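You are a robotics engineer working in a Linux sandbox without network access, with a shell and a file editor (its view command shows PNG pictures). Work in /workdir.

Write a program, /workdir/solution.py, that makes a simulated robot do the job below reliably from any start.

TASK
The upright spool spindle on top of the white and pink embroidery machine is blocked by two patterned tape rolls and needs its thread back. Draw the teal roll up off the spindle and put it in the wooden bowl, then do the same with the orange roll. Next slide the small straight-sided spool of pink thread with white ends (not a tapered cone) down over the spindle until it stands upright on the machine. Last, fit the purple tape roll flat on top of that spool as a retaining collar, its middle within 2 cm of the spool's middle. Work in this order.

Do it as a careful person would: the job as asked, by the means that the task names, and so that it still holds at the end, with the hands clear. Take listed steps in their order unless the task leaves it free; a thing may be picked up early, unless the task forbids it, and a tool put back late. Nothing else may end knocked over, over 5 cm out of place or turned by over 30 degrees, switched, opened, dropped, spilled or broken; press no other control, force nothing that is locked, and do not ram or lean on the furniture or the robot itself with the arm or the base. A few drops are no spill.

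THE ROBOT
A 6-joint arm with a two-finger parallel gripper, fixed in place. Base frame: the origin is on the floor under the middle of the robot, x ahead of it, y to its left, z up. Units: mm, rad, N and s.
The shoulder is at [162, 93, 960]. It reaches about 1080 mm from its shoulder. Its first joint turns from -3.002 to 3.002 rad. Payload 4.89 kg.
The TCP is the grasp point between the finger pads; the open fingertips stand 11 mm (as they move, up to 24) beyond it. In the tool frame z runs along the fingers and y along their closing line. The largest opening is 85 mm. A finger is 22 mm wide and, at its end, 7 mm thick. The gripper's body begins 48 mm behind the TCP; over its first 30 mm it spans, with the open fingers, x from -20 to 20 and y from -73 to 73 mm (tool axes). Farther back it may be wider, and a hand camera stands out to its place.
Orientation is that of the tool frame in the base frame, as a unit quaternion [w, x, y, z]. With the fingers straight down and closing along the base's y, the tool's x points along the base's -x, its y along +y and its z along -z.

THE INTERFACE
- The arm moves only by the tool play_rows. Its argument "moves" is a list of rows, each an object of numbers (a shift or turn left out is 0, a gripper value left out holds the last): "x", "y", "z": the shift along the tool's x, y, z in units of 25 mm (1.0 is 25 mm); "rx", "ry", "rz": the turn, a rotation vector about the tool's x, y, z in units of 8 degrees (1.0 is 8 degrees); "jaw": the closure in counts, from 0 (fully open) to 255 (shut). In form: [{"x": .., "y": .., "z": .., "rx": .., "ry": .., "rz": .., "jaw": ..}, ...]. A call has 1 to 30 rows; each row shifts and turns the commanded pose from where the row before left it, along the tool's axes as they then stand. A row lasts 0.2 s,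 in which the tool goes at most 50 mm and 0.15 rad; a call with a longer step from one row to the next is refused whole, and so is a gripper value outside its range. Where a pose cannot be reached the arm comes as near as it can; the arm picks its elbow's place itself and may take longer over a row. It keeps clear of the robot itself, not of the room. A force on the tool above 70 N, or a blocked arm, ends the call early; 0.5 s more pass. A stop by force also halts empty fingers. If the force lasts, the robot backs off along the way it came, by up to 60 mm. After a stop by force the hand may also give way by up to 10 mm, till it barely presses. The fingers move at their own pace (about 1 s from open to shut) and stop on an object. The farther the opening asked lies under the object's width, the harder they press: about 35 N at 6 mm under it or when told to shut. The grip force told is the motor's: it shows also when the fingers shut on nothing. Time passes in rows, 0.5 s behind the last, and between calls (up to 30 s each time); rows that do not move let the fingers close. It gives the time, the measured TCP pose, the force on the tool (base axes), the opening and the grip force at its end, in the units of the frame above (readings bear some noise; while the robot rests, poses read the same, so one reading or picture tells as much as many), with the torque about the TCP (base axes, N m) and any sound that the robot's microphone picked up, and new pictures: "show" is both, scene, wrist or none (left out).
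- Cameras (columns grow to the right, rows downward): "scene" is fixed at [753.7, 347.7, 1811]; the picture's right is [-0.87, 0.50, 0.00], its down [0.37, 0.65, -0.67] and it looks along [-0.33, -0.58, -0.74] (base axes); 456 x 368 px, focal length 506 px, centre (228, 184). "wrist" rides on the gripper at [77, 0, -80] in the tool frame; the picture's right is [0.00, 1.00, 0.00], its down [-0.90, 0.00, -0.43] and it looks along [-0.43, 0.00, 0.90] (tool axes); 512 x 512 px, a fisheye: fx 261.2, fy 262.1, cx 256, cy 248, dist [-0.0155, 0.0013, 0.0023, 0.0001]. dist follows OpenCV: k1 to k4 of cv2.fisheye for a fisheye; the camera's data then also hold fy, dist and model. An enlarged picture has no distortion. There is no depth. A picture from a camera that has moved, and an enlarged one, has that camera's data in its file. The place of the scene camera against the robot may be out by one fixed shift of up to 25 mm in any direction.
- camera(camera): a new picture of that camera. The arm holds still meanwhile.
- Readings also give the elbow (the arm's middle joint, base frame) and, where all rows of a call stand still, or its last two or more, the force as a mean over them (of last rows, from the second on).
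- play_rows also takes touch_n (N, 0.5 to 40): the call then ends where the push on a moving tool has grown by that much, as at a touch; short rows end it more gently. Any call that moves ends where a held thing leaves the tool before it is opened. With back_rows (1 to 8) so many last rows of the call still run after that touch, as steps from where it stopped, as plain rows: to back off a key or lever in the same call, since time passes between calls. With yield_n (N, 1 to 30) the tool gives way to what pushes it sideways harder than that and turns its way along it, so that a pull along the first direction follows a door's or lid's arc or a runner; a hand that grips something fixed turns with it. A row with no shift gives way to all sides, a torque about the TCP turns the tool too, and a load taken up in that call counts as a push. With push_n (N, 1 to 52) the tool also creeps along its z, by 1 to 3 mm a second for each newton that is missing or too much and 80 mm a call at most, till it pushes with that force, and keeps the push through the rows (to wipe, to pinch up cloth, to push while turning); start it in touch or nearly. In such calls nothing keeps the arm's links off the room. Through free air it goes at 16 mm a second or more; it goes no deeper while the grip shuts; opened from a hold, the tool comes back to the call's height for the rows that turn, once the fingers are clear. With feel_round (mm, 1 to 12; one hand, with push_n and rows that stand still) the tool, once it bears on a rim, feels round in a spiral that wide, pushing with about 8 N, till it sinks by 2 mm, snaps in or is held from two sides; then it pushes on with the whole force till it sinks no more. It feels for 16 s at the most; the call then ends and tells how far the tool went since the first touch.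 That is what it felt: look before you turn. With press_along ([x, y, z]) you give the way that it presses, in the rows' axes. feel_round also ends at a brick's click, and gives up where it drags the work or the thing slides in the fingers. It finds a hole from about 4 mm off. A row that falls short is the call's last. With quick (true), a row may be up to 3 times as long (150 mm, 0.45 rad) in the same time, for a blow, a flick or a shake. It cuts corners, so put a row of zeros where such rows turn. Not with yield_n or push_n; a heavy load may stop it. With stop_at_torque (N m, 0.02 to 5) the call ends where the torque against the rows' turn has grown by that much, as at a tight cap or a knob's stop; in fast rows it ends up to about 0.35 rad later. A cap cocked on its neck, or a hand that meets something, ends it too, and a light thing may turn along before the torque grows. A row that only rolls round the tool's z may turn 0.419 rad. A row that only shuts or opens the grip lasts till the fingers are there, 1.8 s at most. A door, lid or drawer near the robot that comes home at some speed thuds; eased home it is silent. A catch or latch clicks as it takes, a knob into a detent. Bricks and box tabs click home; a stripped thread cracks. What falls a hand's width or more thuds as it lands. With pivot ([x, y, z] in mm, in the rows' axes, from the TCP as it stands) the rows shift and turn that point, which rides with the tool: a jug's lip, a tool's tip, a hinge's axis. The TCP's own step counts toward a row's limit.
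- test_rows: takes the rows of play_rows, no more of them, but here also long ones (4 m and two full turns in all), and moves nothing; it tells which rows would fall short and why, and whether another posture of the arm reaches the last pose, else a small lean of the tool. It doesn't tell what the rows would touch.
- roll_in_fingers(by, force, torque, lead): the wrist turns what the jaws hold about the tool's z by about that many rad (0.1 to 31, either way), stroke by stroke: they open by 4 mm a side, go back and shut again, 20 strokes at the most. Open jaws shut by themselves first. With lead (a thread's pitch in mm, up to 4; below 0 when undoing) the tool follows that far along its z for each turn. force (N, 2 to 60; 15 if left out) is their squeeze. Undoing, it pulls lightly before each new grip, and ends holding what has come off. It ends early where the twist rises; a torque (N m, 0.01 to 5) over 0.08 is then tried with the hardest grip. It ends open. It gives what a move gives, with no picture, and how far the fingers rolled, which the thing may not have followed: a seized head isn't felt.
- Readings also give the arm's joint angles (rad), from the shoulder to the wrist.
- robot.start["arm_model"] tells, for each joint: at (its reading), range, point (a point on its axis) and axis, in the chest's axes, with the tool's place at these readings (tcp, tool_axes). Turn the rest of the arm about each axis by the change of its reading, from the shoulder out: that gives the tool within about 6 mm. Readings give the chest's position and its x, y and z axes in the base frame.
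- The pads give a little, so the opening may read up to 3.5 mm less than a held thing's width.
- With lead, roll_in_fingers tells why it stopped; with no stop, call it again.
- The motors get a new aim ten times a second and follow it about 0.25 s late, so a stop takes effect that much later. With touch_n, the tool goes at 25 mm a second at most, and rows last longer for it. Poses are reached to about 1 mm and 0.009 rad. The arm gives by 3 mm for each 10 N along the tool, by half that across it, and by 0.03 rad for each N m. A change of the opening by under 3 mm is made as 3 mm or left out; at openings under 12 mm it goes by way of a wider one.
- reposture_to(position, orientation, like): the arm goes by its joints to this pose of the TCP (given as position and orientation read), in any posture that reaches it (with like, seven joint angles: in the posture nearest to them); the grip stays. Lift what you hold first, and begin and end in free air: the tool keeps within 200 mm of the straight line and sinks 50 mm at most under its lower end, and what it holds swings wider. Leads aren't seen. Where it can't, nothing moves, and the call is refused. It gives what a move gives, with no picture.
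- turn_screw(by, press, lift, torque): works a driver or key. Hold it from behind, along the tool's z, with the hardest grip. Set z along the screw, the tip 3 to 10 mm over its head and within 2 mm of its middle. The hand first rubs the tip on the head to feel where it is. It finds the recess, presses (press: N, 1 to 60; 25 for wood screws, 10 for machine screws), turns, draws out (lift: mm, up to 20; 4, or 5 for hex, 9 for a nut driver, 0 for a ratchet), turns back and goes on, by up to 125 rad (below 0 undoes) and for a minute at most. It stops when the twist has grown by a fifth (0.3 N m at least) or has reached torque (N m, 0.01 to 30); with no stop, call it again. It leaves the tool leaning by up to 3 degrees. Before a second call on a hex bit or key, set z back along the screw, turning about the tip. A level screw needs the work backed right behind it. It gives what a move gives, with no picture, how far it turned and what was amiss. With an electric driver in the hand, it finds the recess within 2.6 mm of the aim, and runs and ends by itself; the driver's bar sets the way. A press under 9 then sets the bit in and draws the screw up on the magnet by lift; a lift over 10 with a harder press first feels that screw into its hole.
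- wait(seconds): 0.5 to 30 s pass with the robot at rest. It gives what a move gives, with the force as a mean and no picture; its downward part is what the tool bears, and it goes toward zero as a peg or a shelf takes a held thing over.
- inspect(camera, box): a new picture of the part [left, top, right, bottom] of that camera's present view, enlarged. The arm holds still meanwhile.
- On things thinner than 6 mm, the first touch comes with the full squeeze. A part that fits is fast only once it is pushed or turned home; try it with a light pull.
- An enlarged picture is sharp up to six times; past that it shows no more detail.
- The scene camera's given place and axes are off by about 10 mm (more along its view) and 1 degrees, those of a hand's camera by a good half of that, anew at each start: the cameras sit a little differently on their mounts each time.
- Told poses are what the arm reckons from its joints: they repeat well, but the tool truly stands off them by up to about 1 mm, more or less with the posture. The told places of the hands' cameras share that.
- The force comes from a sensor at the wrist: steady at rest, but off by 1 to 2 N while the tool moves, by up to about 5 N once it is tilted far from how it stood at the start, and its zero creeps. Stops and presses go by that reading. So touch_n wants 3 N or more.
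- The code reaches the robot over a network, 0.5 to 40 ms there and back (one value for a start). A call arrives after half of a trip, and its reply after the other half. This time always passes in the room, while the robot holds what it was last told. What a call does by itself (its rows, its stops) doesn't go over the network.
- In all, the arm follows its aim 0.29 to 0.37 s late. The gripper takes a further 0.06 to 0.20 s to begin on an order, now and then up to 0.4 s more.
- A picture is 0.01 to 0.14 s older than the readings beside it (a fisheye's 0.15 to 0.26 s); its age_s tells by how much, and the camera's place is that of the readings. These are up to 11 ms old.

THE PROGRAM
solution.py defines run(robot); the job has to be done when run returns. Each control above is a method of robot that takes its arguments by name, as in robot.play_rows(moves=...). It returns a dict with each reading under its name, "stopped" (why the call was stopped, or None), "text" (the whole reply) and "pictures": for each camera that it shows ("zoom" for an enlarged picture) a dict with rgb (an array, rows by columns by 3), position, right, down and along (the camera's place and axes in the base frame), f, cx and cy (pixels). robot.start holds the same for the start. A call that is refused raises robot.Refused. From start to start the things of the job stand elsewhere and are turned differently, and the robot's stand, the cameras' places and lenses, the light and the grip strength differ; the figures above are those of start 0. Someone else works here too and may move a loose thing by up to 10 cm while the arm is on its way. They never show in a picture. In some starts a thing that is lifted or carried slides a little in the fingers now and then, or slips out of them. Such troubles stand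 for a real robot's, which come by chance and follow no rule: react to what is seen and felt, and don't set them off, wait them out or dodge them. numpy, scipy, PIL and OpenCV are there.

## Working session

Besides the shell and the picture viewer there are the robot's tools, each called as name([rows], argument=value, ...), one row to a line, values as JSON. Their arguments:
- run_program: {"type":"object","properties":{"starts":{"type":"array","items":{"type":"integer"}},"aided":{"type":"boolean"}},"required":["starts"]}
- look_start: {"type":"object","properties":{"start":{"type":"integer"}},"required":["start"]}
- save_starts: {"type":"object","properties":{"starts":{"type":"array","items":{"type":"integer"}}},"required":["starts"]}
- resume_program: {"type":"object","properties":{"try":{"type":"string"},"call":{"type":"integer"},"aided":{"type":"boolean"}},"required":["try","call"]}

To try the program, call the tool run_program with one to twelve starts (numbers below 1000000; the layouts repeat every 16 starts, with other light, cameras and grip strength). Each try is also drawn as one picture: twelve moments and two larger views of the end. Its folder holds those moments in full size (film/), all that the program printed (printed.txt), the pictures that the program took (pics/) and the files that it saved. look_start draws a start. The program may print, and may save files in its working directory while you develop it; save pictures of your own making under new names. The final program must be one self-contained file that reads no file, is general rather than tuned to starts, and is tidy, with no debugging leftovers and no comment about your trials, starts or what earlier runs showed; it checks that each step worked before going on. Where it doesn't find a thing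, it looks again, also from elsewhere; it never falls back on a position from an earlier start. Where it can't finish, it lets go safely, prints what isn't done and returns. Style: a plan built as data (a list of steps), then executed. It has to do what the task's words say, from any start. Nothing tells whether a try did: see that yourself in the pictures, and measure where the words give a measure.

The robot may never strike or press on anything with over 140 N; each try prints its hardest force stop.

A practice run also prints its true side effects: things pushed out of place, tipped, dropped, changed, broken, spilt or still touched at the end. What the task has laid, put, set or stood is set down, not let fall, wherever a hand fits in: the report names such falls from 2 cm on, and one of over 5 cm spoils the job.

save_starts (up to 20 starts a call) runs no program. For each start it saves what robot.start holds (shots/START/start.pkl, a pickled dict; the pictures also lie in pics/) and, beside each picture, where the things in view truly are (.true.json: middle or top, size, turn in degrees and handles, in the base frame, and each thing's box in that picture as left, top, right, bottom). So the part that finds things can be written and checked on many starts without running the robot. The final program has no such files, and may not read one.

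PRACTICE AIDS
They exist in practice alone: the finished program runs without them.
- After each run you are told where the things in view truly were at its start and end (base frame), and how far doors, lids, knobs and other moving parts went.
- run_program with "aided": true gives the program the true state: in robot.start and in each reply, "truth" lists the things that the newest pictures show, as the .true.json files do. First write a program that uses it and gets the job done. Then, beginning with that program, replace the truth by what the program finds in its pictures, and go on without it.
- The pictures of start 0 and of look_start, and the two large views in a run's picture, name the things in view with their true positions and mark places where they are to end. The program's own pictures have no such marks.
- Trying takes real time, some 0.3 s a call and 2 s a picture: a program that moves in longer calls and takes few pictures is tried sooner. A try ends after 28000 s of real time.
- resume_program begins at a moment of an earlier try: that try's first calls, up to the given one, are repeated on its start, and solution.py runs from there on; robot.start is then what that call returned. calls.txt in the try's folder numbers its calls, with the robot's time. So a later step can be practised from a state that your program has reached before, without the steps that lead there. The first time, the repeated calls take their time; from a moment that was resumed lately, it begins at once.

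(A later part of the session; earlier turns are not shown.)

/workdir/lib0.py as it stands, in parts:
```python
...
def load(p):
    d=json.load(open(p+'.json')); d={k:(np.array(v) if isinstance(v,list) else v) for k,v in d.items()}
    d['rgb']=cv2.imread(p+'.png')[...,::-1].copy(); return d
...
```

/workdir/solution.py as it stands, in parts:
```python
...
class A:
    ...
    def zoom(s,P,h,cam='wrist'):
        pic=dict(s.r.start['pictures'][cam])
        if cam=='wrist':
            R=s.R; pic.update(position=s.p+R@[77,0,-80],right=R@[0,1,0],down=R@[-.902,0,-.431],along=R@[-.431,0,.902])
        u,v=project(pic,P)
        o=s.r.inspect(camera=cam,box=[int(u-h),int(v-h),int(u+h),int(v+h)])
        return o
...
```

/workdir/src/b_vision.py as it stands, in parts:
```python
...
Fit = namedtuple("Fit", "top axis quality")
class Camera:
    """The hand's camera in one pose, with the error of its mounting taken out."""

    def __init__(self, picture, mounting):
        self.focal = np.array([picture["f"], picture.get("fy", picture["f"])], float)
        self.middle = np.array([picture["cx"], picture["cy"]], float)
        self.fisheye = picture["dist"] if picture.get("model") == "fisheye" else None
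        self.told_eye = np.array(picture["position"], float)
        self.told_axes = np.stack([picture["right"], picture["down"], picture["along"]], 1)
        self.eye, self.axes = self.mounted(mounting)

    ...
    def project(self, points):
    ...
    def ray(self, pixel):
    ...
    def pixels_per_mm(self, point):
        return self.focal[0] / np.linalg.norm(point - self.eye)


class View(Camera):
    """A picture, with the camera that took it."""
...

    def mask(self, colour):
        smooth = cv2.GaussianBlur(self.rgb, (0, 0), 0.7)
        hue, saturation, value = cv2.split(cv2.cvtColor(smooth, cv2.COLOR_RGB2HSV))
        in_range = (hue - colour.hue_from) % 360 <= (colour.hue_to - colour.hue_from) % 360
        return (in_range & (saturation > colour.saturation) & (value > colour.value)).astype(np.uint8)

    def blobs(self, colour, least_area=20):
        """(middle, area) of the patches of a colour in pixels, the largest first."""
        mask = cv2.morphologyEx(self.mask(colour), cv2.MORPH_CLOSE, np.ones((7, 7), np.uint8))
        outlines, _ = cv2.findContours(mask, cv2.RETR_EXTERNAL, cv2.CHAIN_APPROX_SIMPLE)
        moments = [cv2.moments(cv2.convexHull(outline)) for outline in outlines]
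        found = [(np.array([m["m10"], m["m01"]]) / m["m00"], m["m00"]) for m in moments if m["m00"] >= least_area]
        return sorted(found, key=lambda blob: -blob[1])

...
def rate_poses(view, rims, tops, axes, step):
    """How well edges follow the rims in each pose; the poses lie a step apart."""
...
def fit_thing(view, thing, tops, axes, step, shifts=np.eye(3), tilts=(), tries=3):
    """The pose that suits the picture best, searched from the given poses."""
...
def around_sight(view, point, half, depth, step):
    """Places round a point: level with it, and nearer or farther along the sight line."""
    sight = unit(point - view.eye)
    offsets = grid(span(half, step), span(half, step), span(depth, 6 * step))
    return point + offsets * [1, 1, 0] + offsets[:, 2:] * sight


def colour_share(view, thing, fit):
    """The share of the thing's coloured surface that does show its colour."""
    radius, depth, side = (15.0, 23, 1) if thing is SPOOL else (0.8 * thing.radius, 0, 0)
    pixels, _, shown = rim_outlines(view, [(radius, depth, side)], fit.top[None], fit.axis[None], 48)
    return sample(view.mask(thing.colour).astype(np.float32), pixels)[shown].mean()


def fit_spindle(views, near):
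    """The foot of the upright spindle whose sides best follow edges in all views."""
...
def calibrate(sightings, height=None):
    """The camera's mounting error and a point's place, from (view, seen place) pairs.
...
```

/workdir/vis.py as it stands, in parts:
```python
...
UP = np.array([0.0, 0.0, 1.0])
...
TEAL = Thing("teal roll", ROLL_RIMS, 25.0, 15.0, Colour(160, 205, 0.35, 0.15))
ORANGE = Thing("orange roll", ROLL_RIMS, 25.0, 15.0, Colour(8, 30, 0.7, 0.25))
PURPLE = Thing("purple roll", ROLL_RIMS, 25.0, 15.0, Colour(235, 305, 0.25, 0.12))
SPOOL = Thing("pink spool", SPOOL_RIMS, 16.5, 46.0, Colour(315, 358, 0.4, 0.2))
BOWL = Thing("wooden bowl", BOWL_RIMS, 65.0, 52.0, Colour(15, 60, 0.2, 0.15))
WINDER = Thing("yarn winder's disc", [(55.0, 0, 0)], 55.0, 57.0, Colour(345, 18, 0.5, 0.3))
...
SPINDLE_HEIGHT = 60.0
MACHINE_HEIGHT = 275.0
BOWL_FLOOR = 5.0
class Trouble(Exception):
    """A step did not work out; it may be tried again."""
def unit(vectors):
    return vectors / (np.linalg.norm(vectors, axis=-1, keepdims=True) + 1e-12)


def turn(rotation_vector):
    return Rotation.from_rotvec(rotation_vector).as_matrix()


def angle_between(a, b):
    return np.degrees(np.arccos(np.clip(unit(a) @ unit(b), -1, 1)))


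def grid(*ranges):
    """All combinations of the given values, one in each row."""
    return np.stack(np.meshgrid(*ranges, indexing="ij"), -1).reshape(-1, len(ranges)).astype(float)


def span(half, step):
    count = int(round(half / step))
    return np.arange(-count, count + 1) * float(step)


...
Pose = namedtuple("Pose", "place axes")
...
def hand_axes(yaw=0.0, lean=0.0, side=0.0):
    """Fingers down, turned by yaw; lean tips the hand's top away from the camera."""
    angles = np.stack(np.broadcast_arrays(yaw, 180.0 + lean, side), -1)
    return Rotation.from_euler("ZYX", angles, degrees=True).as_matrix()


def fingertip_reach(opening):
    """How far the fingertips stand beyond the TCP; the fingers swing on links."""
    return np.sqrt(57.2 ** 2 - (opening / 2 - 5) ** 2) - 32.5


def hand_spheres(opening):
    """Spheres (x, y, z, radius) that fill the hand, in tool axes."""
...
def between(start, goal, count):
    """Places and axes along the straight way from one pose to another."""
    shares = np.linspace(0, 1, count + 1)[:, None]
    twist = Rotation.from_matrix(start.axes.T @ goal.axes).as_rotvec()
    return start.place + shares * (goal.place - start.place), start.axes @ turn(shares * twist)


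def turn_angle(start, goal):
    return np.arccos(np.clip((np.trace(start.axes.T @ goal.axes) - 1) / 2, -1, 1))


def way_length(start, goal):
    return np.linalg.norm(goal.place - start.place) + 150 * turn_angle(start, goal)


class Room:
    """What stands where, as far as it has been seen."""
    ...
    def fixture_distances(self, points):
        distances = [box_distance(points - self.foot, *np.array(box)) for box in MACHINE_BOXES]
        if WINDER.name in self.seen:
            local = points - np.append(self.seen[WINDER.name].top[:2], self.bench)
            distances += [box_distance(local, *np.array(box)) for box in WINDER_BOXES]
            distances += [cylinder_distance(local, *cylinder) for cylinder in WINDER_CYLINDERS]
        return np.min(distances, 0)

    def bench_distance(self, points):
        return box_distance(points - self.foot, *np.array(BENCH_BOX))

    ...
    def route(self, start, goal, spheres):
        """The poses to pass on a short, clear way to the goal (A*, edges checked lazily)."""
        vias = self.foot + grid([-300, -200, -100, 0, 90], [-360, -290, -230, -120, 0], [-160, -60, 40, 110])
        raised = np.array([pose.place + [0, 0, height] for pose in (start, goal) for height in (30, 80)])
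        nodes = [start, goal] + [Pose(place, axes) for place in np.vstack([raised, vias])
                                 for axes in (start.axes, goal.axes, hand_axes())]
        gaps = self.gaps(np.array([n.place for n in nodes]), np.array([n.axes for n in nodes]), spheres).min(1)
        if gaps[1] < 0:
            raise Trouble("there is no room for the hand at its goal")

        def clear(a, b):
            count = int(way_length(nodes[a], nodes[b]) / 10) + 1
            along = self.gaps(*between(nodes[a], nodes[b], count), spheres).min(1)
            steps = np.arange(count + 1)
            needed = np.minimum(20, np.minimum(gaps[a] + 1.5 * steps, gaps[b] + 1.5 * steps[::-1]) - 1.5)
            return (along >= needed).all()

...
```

```bash
cd /workdir; python3 - <<'E'
s=open('src/b_vision.py').read()
s=s.replace('''    def __init__(self, picture, mounting):
        super().__init__(picture, mounting)
        self.rgb = np.asarray(picture["rgb"], np.float32) / 255
''','''    def __init__(self, picture, mounting, gains):
        super().__init__(picture, mounting)
        self.rgb = np.clip(picture["rgb"] * gains / 255, 0, 1).astype(np.float32)
''')
s=s.replace('''    def mask(self, colour):''','''    def white_gains(self):
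        """The gains that make the bright, pale parts of the picture neutral."""
        pixels = self.rgb.reshape(-1, 3)
        low, high = pixels.min(1), pixels.max(1)
        pale = pixels[(low > 0.35) & (high < 0.98) & (low > 0.68 * high)]
        white = np.median(pale, 0) if len(pale) > 2000 else np.ones(3)
        return white.min() / white

    def mask(self, colour):''')
open('src/b_vision.py','w').write(s)
E
cat > src/d_arm.py <<'E'


# ------------------------------------------------------------------------ arm

class Arm:
    """Straight moves and the gripper, in terms of poses in the base frame."""

    def __init__(self, robot):
        self.robot = robot
        self.reading = robot.start

    @property
    def pose(self):
        w, x, y, z = self.reading["orientation"]
        return Pose(np.array(self.reading["position"], float), Rotation.from_quat([x, y, z, w]).as_matrix())

    @property
    def opening(self):
        return self.reading["opening"]

    def go(self, goal, step=30.0, **options):
        """Goes straight to the goal; tells whether it got there without being stopped."""
        start = self.pose
        count = int(max(np.linalg.norm(goal.place - start.place) / step, turn_angle(start, goal) / 0.11)) + 1
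        places, axes = between(start, goal, count)
        rows = []
        for i in range(count):
            shift = axes[i].T @ (places[i + 1] - places[i]) / 25
            twist = Rotation.from_matrix(axes[i].T @ axes[i + 1]).as_rotvec(degrees=True) / 8
            rows.append(dict(zip(("x", "y", "z", "rx", "ry", "rz"), map(float, (*shift, *twist)))))
        for first in range(0, count, 30):
            self.reading = self.robot.play_rows(moves=rows[first:first + 30], **options)
            if self.reading["stopped"]:
                return False
        return np.linalg.norm(self.pose.place - goal.place) < 6

    def creep(self, goal, force=4.0):
        """Goes slowly and stops at a touch; tells whether it touched."""
        return not self.go(goal, step=3.0, touch_n=force)

    def settle(self, goal):
        """Corrects the pose until it lies within the arm's finest step of the goal."""
        for _ in range(5):
            if np.linalg.norm(self.pose.place - goal.place) < 0.5 and turn_angle(self.pose, goal) < 0.009:
                break
            self.go(goal, step=15.0)

    def rest(self):
        self.reading = self.robot.wait(seconds=0.5)

    def open_to(self, width):
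        """Sets the opening; 0 grips what is between the fingers."""
        closure = float(np.clip(round(255 * (1 - width / 85.3)), 0, 255))
        self.reading = self.robot.play_rows(moves=[{"jaw": closure}])


def shifted(pose, offset):
    return Pose(pose.place + offset, pose.axes)


def backed_off(pose, distance):
    return shifted(pose, -distance * pose.axes[:, 2])


def turn_onto(vector, goal):
    """The smallest rotation that lays one direction on another."""
    return turn(unit(np.cross(vector, goal)) * np.radians(angle_between(vector, goal)))


def middle_of(thing, fit):
    return fit.top - fit.axis * thing.height / 2


def level_distance(a, b):
    return np.linalg.norm((a - b)[:2])


def held_spheres(thing, grip):
    """Spheres that fill a held thing, in tool axes."""
    radius = min(thing.radius, thing.height / 2)
    around = np.linspace(0, 2 * np.pi, 10, endpoint=False)
    ring = (thing.radius - radius) * np.stack([np.cos(around), np.sin(around), 0 * around], 1)
    ring = ring @ turn_onto(UP, grip.axis).T
    middles = np.vstack([grip.top - depth * grip.axis + ring for depth in (radius, thing.height - radius)])
    return np.column_stack([middles, np.full(len(middles), radius + 1)])
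E
cat > src/e_job.py <<'E'


# ------------------------------------------------------------------------ job

HOVER = 75.0

# Poses (place, yaw, lean) to look from: for the machine in the base frame, for
# the bench from the spindle's foot and for calibrating from the teal roll's top.
MACHINE_LOOKS = [((400, -80, 1380), 0, -30), ((400, 120, 1380), 0, -30), ((380, -280, 1380), 0, -30),
                 ((400, 0, 1400), 40, -20), ((400, -100, 1400), -40, -20)]
BENCH_LOOKS = [((-130, -280, 60), 0, 0), ((-20, -270, 40), 0, -10), ((-230, -230, 0), 0, -10),
               ((-130, -300, -20), -70, 10), ((-130, -260, -20), 70, 10), ((60, -260, -60), 0, -10),
               ((-170, 20, 80), 0, 0), ((-20, 0, 120), 0, -10), ((-160, -480, 70), 0, 0)]
CALIBRATION_LOOKS = [((-15, 45, 95), 0, 0), ((-35, -45, 95), 0, 0), ((0, 0, 55), 80, 0), ((0, 0, 55), -80, 0),
                     ((0, 0, 55), 0, 0)]


def poses_from(origin, looks):
    return [Pose(origin + np.array(place, float), hand_axes(yaw, lean)) for place, yaw, lean in looks]


def crowding(gaps):
    """A cost that grows as the gaps to fixtures and loose things get tight."""
    cost = 0.15 * np.maximum(25 - gaps[:, 0], 0) ** 2 + 0.4 * np.maximum(10 - gaps[:, 1], 0) ** 2
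    return np.where((gaps > [1.0, 1.5, 1.0]).all(1), cost, np.inf)


class Job:
    """The steps of the job, and what they know about the room and the hand."""

    def __init__(self, robot):
        self.robot = robot
        self.arm = Arm(robot)
        self.start_pose = self.arm.pose
        self.mounting = np.zeros(6)
        self.gains = np.ones(3)
        self.room = None
        self.held = None
        self.grip = None

    # ----- looking

    def picture(self):
        self.arm.rest()
        return View(self.robot.camera(camera="wrist")["pictures"]["wrist"], self.mounting, self.gains)

    def camera_now(self):
        pose, picture = self.arm.pose, dict(self.robot.start["pictures"]["wrist"])
        rotation = pose.axes @ self.start_pose.axes.T
        picture["position"] = pose.place + rotation @ (picture["position"] - self.start_pose.place)
        picture.update({name: rotation @ picture[name] for name in ("right", "down", "along")})
        return Camera(picture, self.mounting)

    def zoom(self, point, half):
        """An enlarged view of what lies within half mm of the point."""
        self.arm.rest()
        camera = self.camera_now()
        height, width = self.robot.start["pictures"]["wrist"]["rgb"].shape[:2]
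        half = np.clip(half * camera.pixels_per_mm(point), 43, 170)
        middle = np.clip(camera.project(point), half, [width - half, height - half])
        box = [int(value) for value in (*(middle - half), *(middle + half))]
        return View(self.robot.inspect(camera="wrist", box=box)["pictures"]["zoom"], self.mounting, self.gains)

    def examine(self, thing, top, search=12.0, depth=12.0):
        """The fit of an upright thing whose top lies near the given place, or None."""
        view = self.zoom(top, 1.2 * thing.radius + search + 0.2 * thing.height)
        step = max(search / 12, 2.0 if thing.radius > 40 else 1.0)
        tilts = np.eye(3)[:2] if thing.radius < 40 else ()
        fit = fit_thing(view, thing, around_sight(view, top, search, depth, step), UP, step, tilts=tilts)
        return fit if recognised(view, thing, fit) else None

    def candidates(self, view, thing):
        """Places where the picture suggests that the thing's top lies, the likeliest first."""
        room = self.room
        if thing is BOWL:
            tops = room.foot + grid(np.arange(-260, 330, 4), np.arange(-520, -120, 4), [BOWL.height - MACHINE_HEIGHT])
            tops = tops[room.fixture_distances(tops) > 40]
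            scores = rate_poses(view, BOWL.rims, tops, np.broadcast_to(UP, tops.shape), 4.0)
            return [tops[scores.argmax()]]
        found = []
        for pixel, area in view.blobs(thing.colour)[:12]:
            points = view.eye + np.arange(60, 900, 3.0)[:, None] * view.ray(pixel)
            if thing is WINDER:
                landed = points[:, 2] < room.bench + thing.height
            else:
                landed = np.minimum(room.bench_distance(points), room.fixture_distances(points)) < thing.height / 2
            middle = points[landed.argmax()]
            size = area / (view.pixels_per_mm(middle) * thing.radius) ** 2 / np.pi
            if landed.any() and 0.12 < size < 2.5:
                found.append((abs(np.log(size)), middle if thing is WINDER else middle + UP * thing.height / 2))
        return [top for _, top in sorted(found, key=lambda entry: entry[0])[:3]]

    def spot(self, view, thing, trust=False):
        """Looks for a thing from where the hand is; with trust, a known place needs no closer look."""
        known = self.room.seen.get(thing.name)
        for top in self.candidates(view, thing):
            if trust and known is not None and level_distance(top, known.top) < 12:
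                return known
            fit = self.examine(thing, top, search=20.0)
            if fit is not None:
                self.room.seen[thing.name] = fit
                return fit
        return None

    def find(self, *things):
        """Looks over the bench, from one place after another, until all the things are found."""
        missing = list(things)
        for pose in poses_from(self.room.foot, BENCH_LOOKS):
            if self.has_room(pose):
                self.travel(pose)
                view = self.picture()
                missing = [thing for thing in missing if self.spot(view, thing) is None]
            if not missing:
                return
        raise Trouble("cannot find the " + " or the ".join(thing.name for thing in missing))

    def glance(self, but):
        """Takes note of loose things on the bench that have been moved."""
        view = self.picture()
        for thing in (BOWL, SPOOL, PURPLE):
            fit = self.room.seen.get(thing.name)
            if thing is not but and fit is not None and fit.top[2] < self.room.bench + 100:
                self.spot(view, thing, trust=True)

    def visit(self, thing, choose):
        """Hovers over a thing until it is seen there and the way down is clear.

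        choose() gives the pose to go down to, from what is known; that pose is returned.
        """
        for _ in range(5):
            if thing.name not in self.room.seen:
                self.find(thing)
            hover = backed_off(choose(), HOVER)
            self.travel(hover)
            if self.held is not None:
                self.look_at_held()
            if hover.place[2] < self.room.foot[2]:
                self.glance(but=thing)
            fit = self.examine(thing, self.room.seen[thing.name].top)
            if fit is None:
                print(f"  the {thing.name} is not where it was")
                del self.room.seen[thing.name]
                continue
            self.room.seen[thing.name] = fit
            goal = choose()
            if way_length(backed_off(goal, HOVER), hover) < 25:
                return goal
        raise Trouble(f"cannot get a steady view of the {thing.name}")

    def look_at_held(self):
        """Measures how the held thing sits in the fingers."""
        self.check_hold()
        thing, pose = self.held, self.arm.pose
        view = self.zoom(pose.place + pose.axes @ middle_of(thing, self.grip), 40)
        pose = self.arm.pose
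        for reach, tilt in ((3, 0), (15, 45)):
            changes = grid(span(reach, 1.5), span(reach, 1.5), np.radians(span(tilt, 5)))
            axes = turn(changes[:, 2:] * [0, 1, 0]) @ self.grip.axis
            tops = middle_of(thing, self.grip) + changes[:, [0, 2, 1]] * [1, 0, 1] + axes * thing.height / 2
            fit = fit_thing(view, thing, pose.place + tops @ pose.axes.T, axes @ pose.axes.T, 1.5,
                            shifts=pose.axes.T, tilts=pose.axes.T[1])
            if fit.quality > 0.7:
                break
        if fit.quality < 0.5:
            raise Trouble(f"cannot see how the {thing.name} sits in the fingers")
        self.grip = Fit(pose.axes.T @ (fit.top - pose.place), pose.axes.T @ fit.axis, fit.quality)

    # ----- moving

    def spheres(self):
        hand = hand_spheres(self.arm.opening)
        return hand if self.held is None else np.vstack([hand, held_spheres(self.held, self.grip)])

    def has_room(self, pose):
        return self.room.gaps(pose.place[None], pose.axes[None], self.spheres()).min() > 8

    def check_hold(self):
        thing = self.held
        if thing is not None and self.arm.opening < 2 * thing.radius - 8:
            self.held = None
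            raise Trouble(f"the {thing.name} slipped out of the fingers")

    def move(self, goal, step=30.0):
        for _ in range(2):
            arrived = self.arm.go(goal, step)
            if not arrived:
                self.arm.rest()
            self.check_hold()
            if arrived:
                return
        raise Trouble("the arm was stopped on its way")

    def travel(self, goal):
        for pose in self.room.route(self.arm.pose, goal, self.spheres()):
            self.move(pose)

    def cheapest(self, places, axes, costs, openings, ignore):
        """The pose with the least cost and crowding, counting the way in along the fingers."""
        tightest = np.full((len(places), 3), np.inf)
        for opening, back in [(opening, 0) for opening in openings] + [(max(openings), b) for b in (20, 45, HOVER)]:
            gaps = self.room.gaps(places - back * axes[..., 2], axes, hand_spheres(opening), ignore)
            tightest = np.minimum(tightest, gaps)
        total = costs + crowding(tightest)
        if not np.isfinite(total.min()):
            raise Trouble("there is no room for the hand")
        return Pose(places[total.argmin()], axes[total.argmin()])

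    # ----- gripping

    def choose_grasp(self, thing):
        """A pose with the fingers on either side of the thing, their tips just above its underside."""
        fit, width = self.room.seen[thing.name], 2 * thing.radius
        yaw, lean = grid(span(90, 10), [0, -12, 12, -24, 24]).T
        axis = fit.axis if angle_between(fit.axis, UP) > 5 else UP
        axes = turn_onto(UP, axis) @ hand_axes(yaw, lean)
        lift = (6.5 if thing is SPOOL else 3.0) + 11 * np.abs(np.sin(np.radians(lean)))
        places = fit.top + (lift - thing.height)[:, None] * axis - fingertip_reach(width) * axes[..., 2]
        return self.cheapest(places, axes, 0.05 * np.abs(yaw) + 1.5 * np.abs(lean), (width, width + 15), (thing, ORANGE))

    def pick(self, thing):
        """Grips the thing and lifts it straight up, clear of the spindle if it is on it."""
        if self.held is thing:
            return
        width = 2 * thing.radius
        self.arm.open_to(width + 15)
        grasp = self.visit(thing, lambda: self.choose_grasp(thing))
        self.arm.settle(backed_off(grasp, HOVER))
        blocked = self.arm.creep(grasp, force=5.0)
        expected = self.room.seen[thing.name]
        fit = None if blocked else self.examine(thing, expected.top, search=8.0, depth=6.0)
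        if fit is None or level_distance(fit.top, expected.top) > 4:
            self.move(backed_off(grasp, HOVER), step=15.0)
            raise Trouble(f"the {thing.name} was not between the fingers")
        self.arm.open_to(0)
        if abs(self.arm.opening - width) > 4:
            self.arm.open_to(width + 15)
            self.move(backed_off(grasp, HOVER), step=15.0)
            raise Trouble(f"the fingers did not close on the {thing.name}")
        pose = self.arm.pose
        self.held, self.grip = thing, Fit(pose.axes.T @ (fit.top - pose.place) * [1, 0, 1], pose.axes.T @ fit.axis, 1.0)
        del self.room.seen[thing.name]
        on_spindle = level_distance(fit.top, self.room.foot) < 20
        self.move(shifted(grasp, UP * HOVER) if on_spindle else backed_off(grasp, HOVER), step=12.0)
        self.look_at_held()

    def held_fit(self):
        pose = self.arm.pose
        return Fit(pose.place + pose.axes @ self.grip.top, pose.axes @ self.grip.axis, self.grip.quality)

    def release(self, spread):
        """Opens the fingers by that much and draws them back."""
        thing, self.room.seen[self.held.name] = self.held, self.held_fit()
        self.held = None
        self.arm.open_to(2 * thing.radius + spread)
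        self.arm.rest()
        self.move(backed_off(self.arm.pose, HOVER), step=12.0)

    def upright_over(self, place, yaw=0.0):
        """The pose in which the held thing stands upright with the middle of its underside at the place."""
        axes = hand_axes(yaw)
        axes = turn_onto(axes @ self.grip.axis, UP) @ axes
        return Pose(place - axes @ (self.grip.top - self.held.height * self.grip.axis), axes)

    def held_underside(self):
        fit = self.held_fit()
        return fit.top - self.held.height * fit.axis

    def line_up(self, place):
        """Brings the held thing upright over the place, until a fresh look agrees."""
        for _ in range(4):
            self.arm.settle(self.upright_over(place))
            self.look_at_held()
            if level_distance(self.held_underside(), place) < 0.8 and angle_between(self.held_fit().axis, UP) < 1.5:
                return

    def lower_over_spindle(self, seat):
        """Lowers the held thing over the spindle until it rests on the seat, and lets go."""
        entry = np.append(seat[:2], self.room.foot[2] + SPINDLE_HEIGHT + 6)
        self.travel(self.upright_over(entry + 12 * UP))
        self.look_at_held()
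        for attempt in range(4):
            self.line_up(entry)
            self.arm.creep(shifted(self.arm.pose, UP * (seat[2] - 4 - self.held_underside()[2])), force=3.5)
            self.look_at_held()
            miss = self.held_underside() - seat
            if abs(miss[2]) < 2.5 and np.linalg.norm(miss[:2]) < 2.5 and angle_between(self.held_fit().axis, UP) < 4:
                return self.release(spread=14)
            print(f"  the {self.held.name} is off its seat by {np.round(miss, 1)}")
            self.move(shifted(self.arm.pose, UP * (entry[2] - self.held_underside()[2])), step=10.0)
            self.look_at_held()
        raise Trouble(f"the {self.held.name} does not go down onto its seat")

    # ----- steps

    def find_machine(self):
        """Finds the teal roll, and with it the spindle that it is on."""
        self.arm.open_to(85.3)
        for pose in poses_from(np.zeros(3), MACHINE_LOOKS):
            self.move(pose)
            view = self.picture()
            self.gains = self.gains * view.white_gains()
            for pixel, area in view.blobs(TEAL.colour)[:8]:
                distance = view.focal[0] * TEAL.radius * 0.9 / np.sqrt(area / np.pi)
                top = view.eye + distance * view.ray(pixel)
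                if view.ray(pixel)[2] > -0.25 or not 200 < distance < 900:
                    continue
                fit = self.examine(TEAL, top, search=24.0, depth=0.3 * distance)
                if fit is not None:
                    self.room = Room(fit.top - UP * (TEAL.height + ORANGE.height))
                    self.room.seen[TEAL.name] = fit
                    return
        raise Trouble("cannot find the teal roll")

    def calibrate_camera(self):
        """Looks at the teal roll from several sides and feels for its height."""
        sightings, top = [], self.room.seen[TEAL.name].top

        def sight(search):
            view = self.zoom(top, 30 + search)
            fit = fit_thing(view, TEAL, around_sight(view, top, search, search, search / 12), UP, search / 12)
            if recognised(view, TEAL, fit):
                sightings.append((view, fit.top))
            return view

        self.arm.open_to(85.3)
        self.move(Pose(top + [-60, 0, 110], hand_axes(0, -10)))
        self.gains = self.gains * sight(36).white_gains()
        if not sightings:
            raise Trouble("lost sight of the teal roll")
        top = sightings.pop()[1]
        for pose in poses_from(top, CALIBRATION_LOOKS):
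            self.move(pose)
            sight(20)
        if len(sightings) < 4:
            raise Trouble("too few clear views of the teal roll")
        self.mounting, top, _ = calibrate(sightings)

        self.arm.open_to(34)
        reach = fingertip_reach(self.arm.opening)
        self.arm.settle(Pose(top + UP * (reach + 22), hand_axes()))
        touched = self.arm.creep(Pose(top + UP * (reach - 22), hand_axes()), force=3.0)
        top[2] = self.arm.pose.place[2] - reach
        self.move(shifted(self.arm.pose, 15 * UP))
        self.arm.open_to(70)
        if not touched:
            raise Trouble("did not feel the teal roll")
        self.move(Pose(top + 5 * UP, hand_axes()), step=15.0)
        sight(12)
        self.move(Pose(top + HOVER * UP, hand_axes()))
        self.mounting, top, misfit = calibrate(sightings, top[2])
        print(f"  camera shift {np.round(self.mounting[:3], 1)}, largest misfit {misfit:.2f}")
        if misfit > 2:
            raise Trouble("the views of the teal roll disagree")
        self.room.foot = top - UP * (TEAL.height + ORANGE.height)
        self.room.seen.update({TEAL.name: Fit(top, UP, 1.0), ORANGE.name: Fit(top - UP * TEAL.height, UP, 1.0)})

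    def survey_bench(self):
        self.find(WINDER, BOWL, SPOOL, PURPLE)

    def choose_bowl_pose(self):
        """A pose with the held roll on the bowl's floor, or on the roll that lies there, leaning only as needed."""
        roll, bowl = self.held, self.room.seen[BOWL.name]
        floor = self.room.bench + BOWL_FLOOR + (TEAL.height if roll is ORANGE else 0)
        yaw, lean, side, gap = grid(span(90, 15), span(36, 4), [0, -8, 8], [0, 5, 10]).T
        axes = hand_axes(yaw, lean, side)
        tilt = np.arccos(np.clip((axes @ self.grip.axis)[:, 2], -1, 1))
        height = floor + gap + roll.radius * np.sin(tilt) + roll.height / 2 * np.abs(np.cos(tilt))
        places = np.append(bowl.top[:2], 0) + height[:, None] * UP - axes @ middle_of(roll, self.grip)
        costs = 0.05 * np.abs(yaw) + 0.6 * np.degrees(tilt) + 0.3 * np.abs(side) + 4 * gap
        return self.cheapest(places, axes, costs, (2 * roll.radius + 7,), (TEAL, ORANGE))

    def put_in_bowl(self, roll):
        self.pick(roll)
        goal = self.visit(BOWL, self.choose_bowl_pose)
        self.move(backed_off(goal, HOVER))
        self.arm.creep(backed_off(goal, -2), force=3.0)
        self.check_hold()
        self.release(spread=7)
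        bowl = self.room.seen[BOWL.name]
        fit = self.examine(roll, self.room.seen[roll.name].top)
        if fit is None or level_distance(fit.top, bowl.top) > 40:
            raise Trouble(f"cannot see the {roll.name} in the bowl")
        self.room.seen[roll.name] = fit

    def measure_spindle(self):
        """Finds the axis of the bare spindle from three sides."""
        foot, views = self.room.foot, []
        for yaw in (-70, 70, 0):
            self.travel(Pose(foot + UP * (SPINDLE_HEIGHT + 30), hand_axes(yaw)))
            views.append(self.zoom(foot + UP * SPINDLE_HEIGHT / 2, 32))
        foot, score = fit_spindle(views, foot)
        print(f"  spindle {np.round(foot, 1)} score {score:.2f}")
        if score < 0.35:
            raise Trouble("cannot see the bare spindle")
        self.room.foot = foot

    def check_on_spindle(self, thing, height):
        """Checks that the thing sits level round the spindle, with its top at that height."""
        top = self.room.foot + UP * height
        fit = self.examine(thing, top)
        if fit is None:
            del self.room.seen[thing.name]
            raise Trouble(f"cannot see the {thing.name} on the spindle")
        self.room.seen[thing.name] = fit
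        off, tilt = level_distance(fit.top, top), angle_between(fit.axis, UP)
        print(f"  {thing.name}: {off:.1f} off the spindle's axis, {fit.top[2] - top[2]:.1f} high, tilted by {tilt:.1f}")
        if off > 6 or abs(fit.top[2] - top[2]) > 4 or tilt > 5:
            raise Trouble(f"the {thing.name} does not sit properly")

    def mount_spool(self):
        self.pick(SPOOL)
        self.lower_over_spindle(self.room.foot)
        self.check_on_spindle(SPOOL, SPOOL.height)

    def fit_collar(self):
        self.pick(PURPLE)
        spool = self.room.seen[SPOOL.name]
        self.lower_over_spindle(np.append(spool.top[:2], self.room.foot[2] + SPOOL.height))
        self.check_on_spindle(PURPLE, SPOOL.height + PURPLE.height)

    def withdraw(self):
        self.travel(Pose(self.room.foot + [-200, -120, 130], hand_axes()))


def recognised(view, thing, fit):
    """Whether the fit follows enough edges, and the thing has its colour."""
    if thing is SPOOL:
        return fit.quality > 0.6
    return fit.quality > (0.4 if thing is BOWL else 0.55) and colour_share(view, thing, fit) > 0.2


# ----------------------------------------------------------------------- plan

Step = namedtuple("Step", "title action arguments", defaults=[()])

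PLAN = [
    Step("find the machine", Job.find_machine),
    Step("calibrate the hand's camera", Job.calibrate_camera),
    Step("find the things on the bench", Job.survey_bench),
    Step("put the teal roll in the bowl", Job.put_in_bowl, (TEAL,)),
    Step("put the orange roll in the bowl", Job.put_in_bowl, (ORANGE,)),
    Step("measure the bare spindle", Job.measure_spindle),
    Step("slide the pink spool onto the spindle", Job.mount_spool),
    Step("fit the purple roll on top of the spool", Job.fit_collar),
    Step("take the hand away", Job.withdraw),
]
ATTEMPTS = 3


def carry_out(job, step):
    """Tries a step until its own checks pass; tells whether they did."""
    print(step.title)
    for _ in range(ATTEMPTS):
        try:
            step.action(job, *step.arguments)
            return True
        except (Trouble, job.robot.Refused) as trouble:
            print(f"  {trouble}")
    return False


def run(robot):
    job = Job(robot)
    for number, step in enumerate(PLAN):
        if not carry_out(job, step):
            print("NOT DONE: " + "; ".join(left.title for left in PLAN[number:]))
            return
    print("all done")
E
cat > src/z_dev.py <<'E'


# ---- DEV ONLY
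import time as _t
np.set_printoptions(precision=1, suppress=True, linewidth=200)
_log = open("dev.txt", "w")
_print = print
def dlog(*a):
    _print(*a, file=_log, flush=True)
def print(*a):
    _print(*a); dlog(*a)
class _Spy:
    def __init__(s, r): s.r = r; s.start = r.start; s.Refused = r.Refused; s.n = 0; s.truth = r.start.get("truth"); s.old = {}
    def __getattr__(s, name):
        def call(**kw):
            o = getattr(s.r, name)(**kw); s.n += 1
            known = 'time position orientation wrist_force wrist_torque opening grasp_force joint elbow joints chest mean'.split()
            extra = [l[:110] for l in o['text'].split('\n') if l.strip() and l.replace(':', ' ').split()[0] not in known and 'times;' not in l]
            if name == 'play_rows' or extra: dlog('      #%d' % s.n, name, len(kw.get('moves', [])), o.get('position'), o.get('opening'), o.get('wrist_force'), *extra)
            if o.get('truth') and o.get('pictures'):
                T = [(t['name'][-5:], t['centre'], t.get('tilt')) for t in o['truth'] if t['name'] in ('washi tape', 'embroidery thread spool', 'bead bowl')]
                new = [t for t in T if str(t) not in s.old]
                s.old.update({str(t): 1 for t in T})
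                if new: dlog('      truth', *new)
            return o
        return call
def _wrap(cls, name, fmt):
    f = getattr(cls, name)
    def g(s, *a, **k):
        t = _t.process_time(); r = f(s, *a, **k); dlog('    ', name, fmt(s, a, r), '(%.1fs)' % (_t.process_time() - t)); return r
    setattr(cls, name, g)
def _f(r): return None if r is None else (r.top, round(float(angle_between(r.axis, UP)), 1), round(float(r.quality), 2))
_wrap(Job, 'examine', lambda s, a, r: ('#%d' % s.robot.n, a[0].name, a[1], _f(r)))
_wrap(Job, 'look_at_held', lambda s, a, r: ('#%d' % s.robot.n, _f(s.grip), middle_of(s.held, s.held_fit())))
_wrap(Job, 'cheapest', lambda s, a, r: (r.place, Rotation.from_matrix(r.axes @ hand_axes().T).as_euler('ZYX', degrees=True), s.room.gaps(r.place[None], r.axes[None], hand_spheres(max(a[3])), a[4])[0]))
_run = run
def run(robot):
    _run(_Spy(robot))
E
cat > build.sh <<'E'
#!/bin/sh
cd /workdir
cat src/[a-e]_*.py > vis.py
if [ "$1" = dev ]; then cat vis.py src/z_dev.py > solution.py; else cp vis.py solution.py; fi
python3 -c "import ast;ast.parse(open('solution.py').read())"
E
chmod +x build.sh; ./build.sh dev
cat > t.py <<'E'
from lib0 import load
from vis import *
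import time
np.set_printoptions(precision=1,suppress=True,linewidth=200)
D='runs/003_start1/pics/'
V=lambda n: View(load(D+f'{n:03d}_zoom'),np.zeros(6),np.ones(3))
import vis
v=V(61)
for r in (2.4,2.6,2.8,3.0,3.2):
    vis.SPINDLE_RADIUS=r; print(r,fit_spindle([v],np.array([730,-8,1155.])))
for n,thing,top in [(27,TEAL,(730,-10,1255.5)),(30,TEAL,(727,-325,991.5)),(34,TEAL,(725,-324,900)),(38,TEAL,(725,-324,900)),(47,ORANGE,(730,-10,1255.5)),(54,ORANGE,(726,-325,915)),(58,ORANGE,(726,-325,915)),(67,SPOOL,(463,-270,926)),(72,SPOOL,(463,-270,998)),(76,SPOOL,(730,-9,1299)),(81,SPOOL,(731,-8,1201)),(84,SPOOL,(731,-8,1201)),(88,PURPLE,(510,-396,895)),(93,PURPLE,(509,-396,957.5)),(97,PURPLE,(730,-9,1275.5)),(101,PURPLE,(730,-8,1216)),(105,PURPLE,(730,-8,1216)),(30,BOWL,(726,-325,932)),(50,BOWL,(726,-325,932))]:
    v=V(n); top=np.array(top,float); t=time.time(); st=2 if thing is BOWL else 1
    f=fit_thing(v,thing,around_sight(v,top,12,12,st),UP,st,tilts=np.eye(3)[:2] if thing is not BOWL else ())
    print(n,thing.name,f.top-top,np.degrees(f.axis[:2]),round(f.quality,2),round(colour_share(v,thing,f),2),round(time.time()-t,2))
E
python3 t.py
```

```text
2.4 (array([ 726.4,   -6.4, 1155. ]), np.float64(0.42081751537194767))
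2.6 (array([ 723.2,   -5.9, 1155. ]), np.float64(0.4749603234497619))
2.8 (array([ 724.2,   -5.9, 1155. ]), np.float64(0.5779911943214848))
3.0 (array([ 727.3,   -5.8, 1155. ]), np.float64(0.617799651476527))
3.2 (array([ 730.1,   -5.8, 1155. ]), np.float64(0.6493982422072859))
27 teal roll [-5.7 -0.3  7.5] [-0.2  0.4] 0.98 0.66 0.23
30 teal roll [-5.7 -0.5  7.3] [-0.7  0.1] 0.99 0.63 0.23
34 teal roll [-5.4 -0.6  8.2] [-0.6 -0.1] 0.98 0.61 0.22
38 teal roll [-5.  -0.7  9.6] [-0.5  0.4] 0.98 0.6 0.23
47 orange roll [-5.2  0.   7.8] [-0.7 -0. ] 0.94 0.56 0.25
54 orange roll [-5.9 -0.5  7.7] [-0.5  0.3] 1.0 0.55 0.23
58 orange roll [-6.9 -0.8  9.7] [-0.2  0.1] 0.98 0.53 0.23
67 pink spool [-4.3 -0.1  6.3] [-1.9  0.3] 0.99 0.24 0.27
72 pink spool [-4.1 -0.4  5.6] [-1.6  0.2] 0.95 0.78 0.27
76 pink spool [-4.1 -0.2  6.8] [-0.6  0.7] 0.84 0.74 0.26
81 pink spool [-4.1 -0.   5.4] [-2.   0.1] 0.76 0.91 0.27
84 pink spool [-5.   0.   7.4] [-1.7  0.1] 0.87 0.15 0.28
88 purple roll [-5.2 -0.1  8.8] [-0.   0.8] 0.99 0.5 0.22
93 purple roll [-5.7 -0.4  8.2] [0.2 0.4] 0.98 0.52 0.27
97 purple roll [-5.4 -0.   8. ] [-0.7  0.3] 0.98 0.52 0.25
101 purple roll [-6. -0.  8.] [0.1 0.8] 0.98 0.52 0.25
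105 purple roll [-5.7 -0.4 10. ] [-0.   0.6] 0.96 0.52 0.25
30 wooden bowl [-3.6 -0.3  5. ] [0. 0.] 0.66 0.83 0.14
50 wooden bowl [-3.6 -0.3  4.1] [0. 0.] 0.69 0.96 0.13
```

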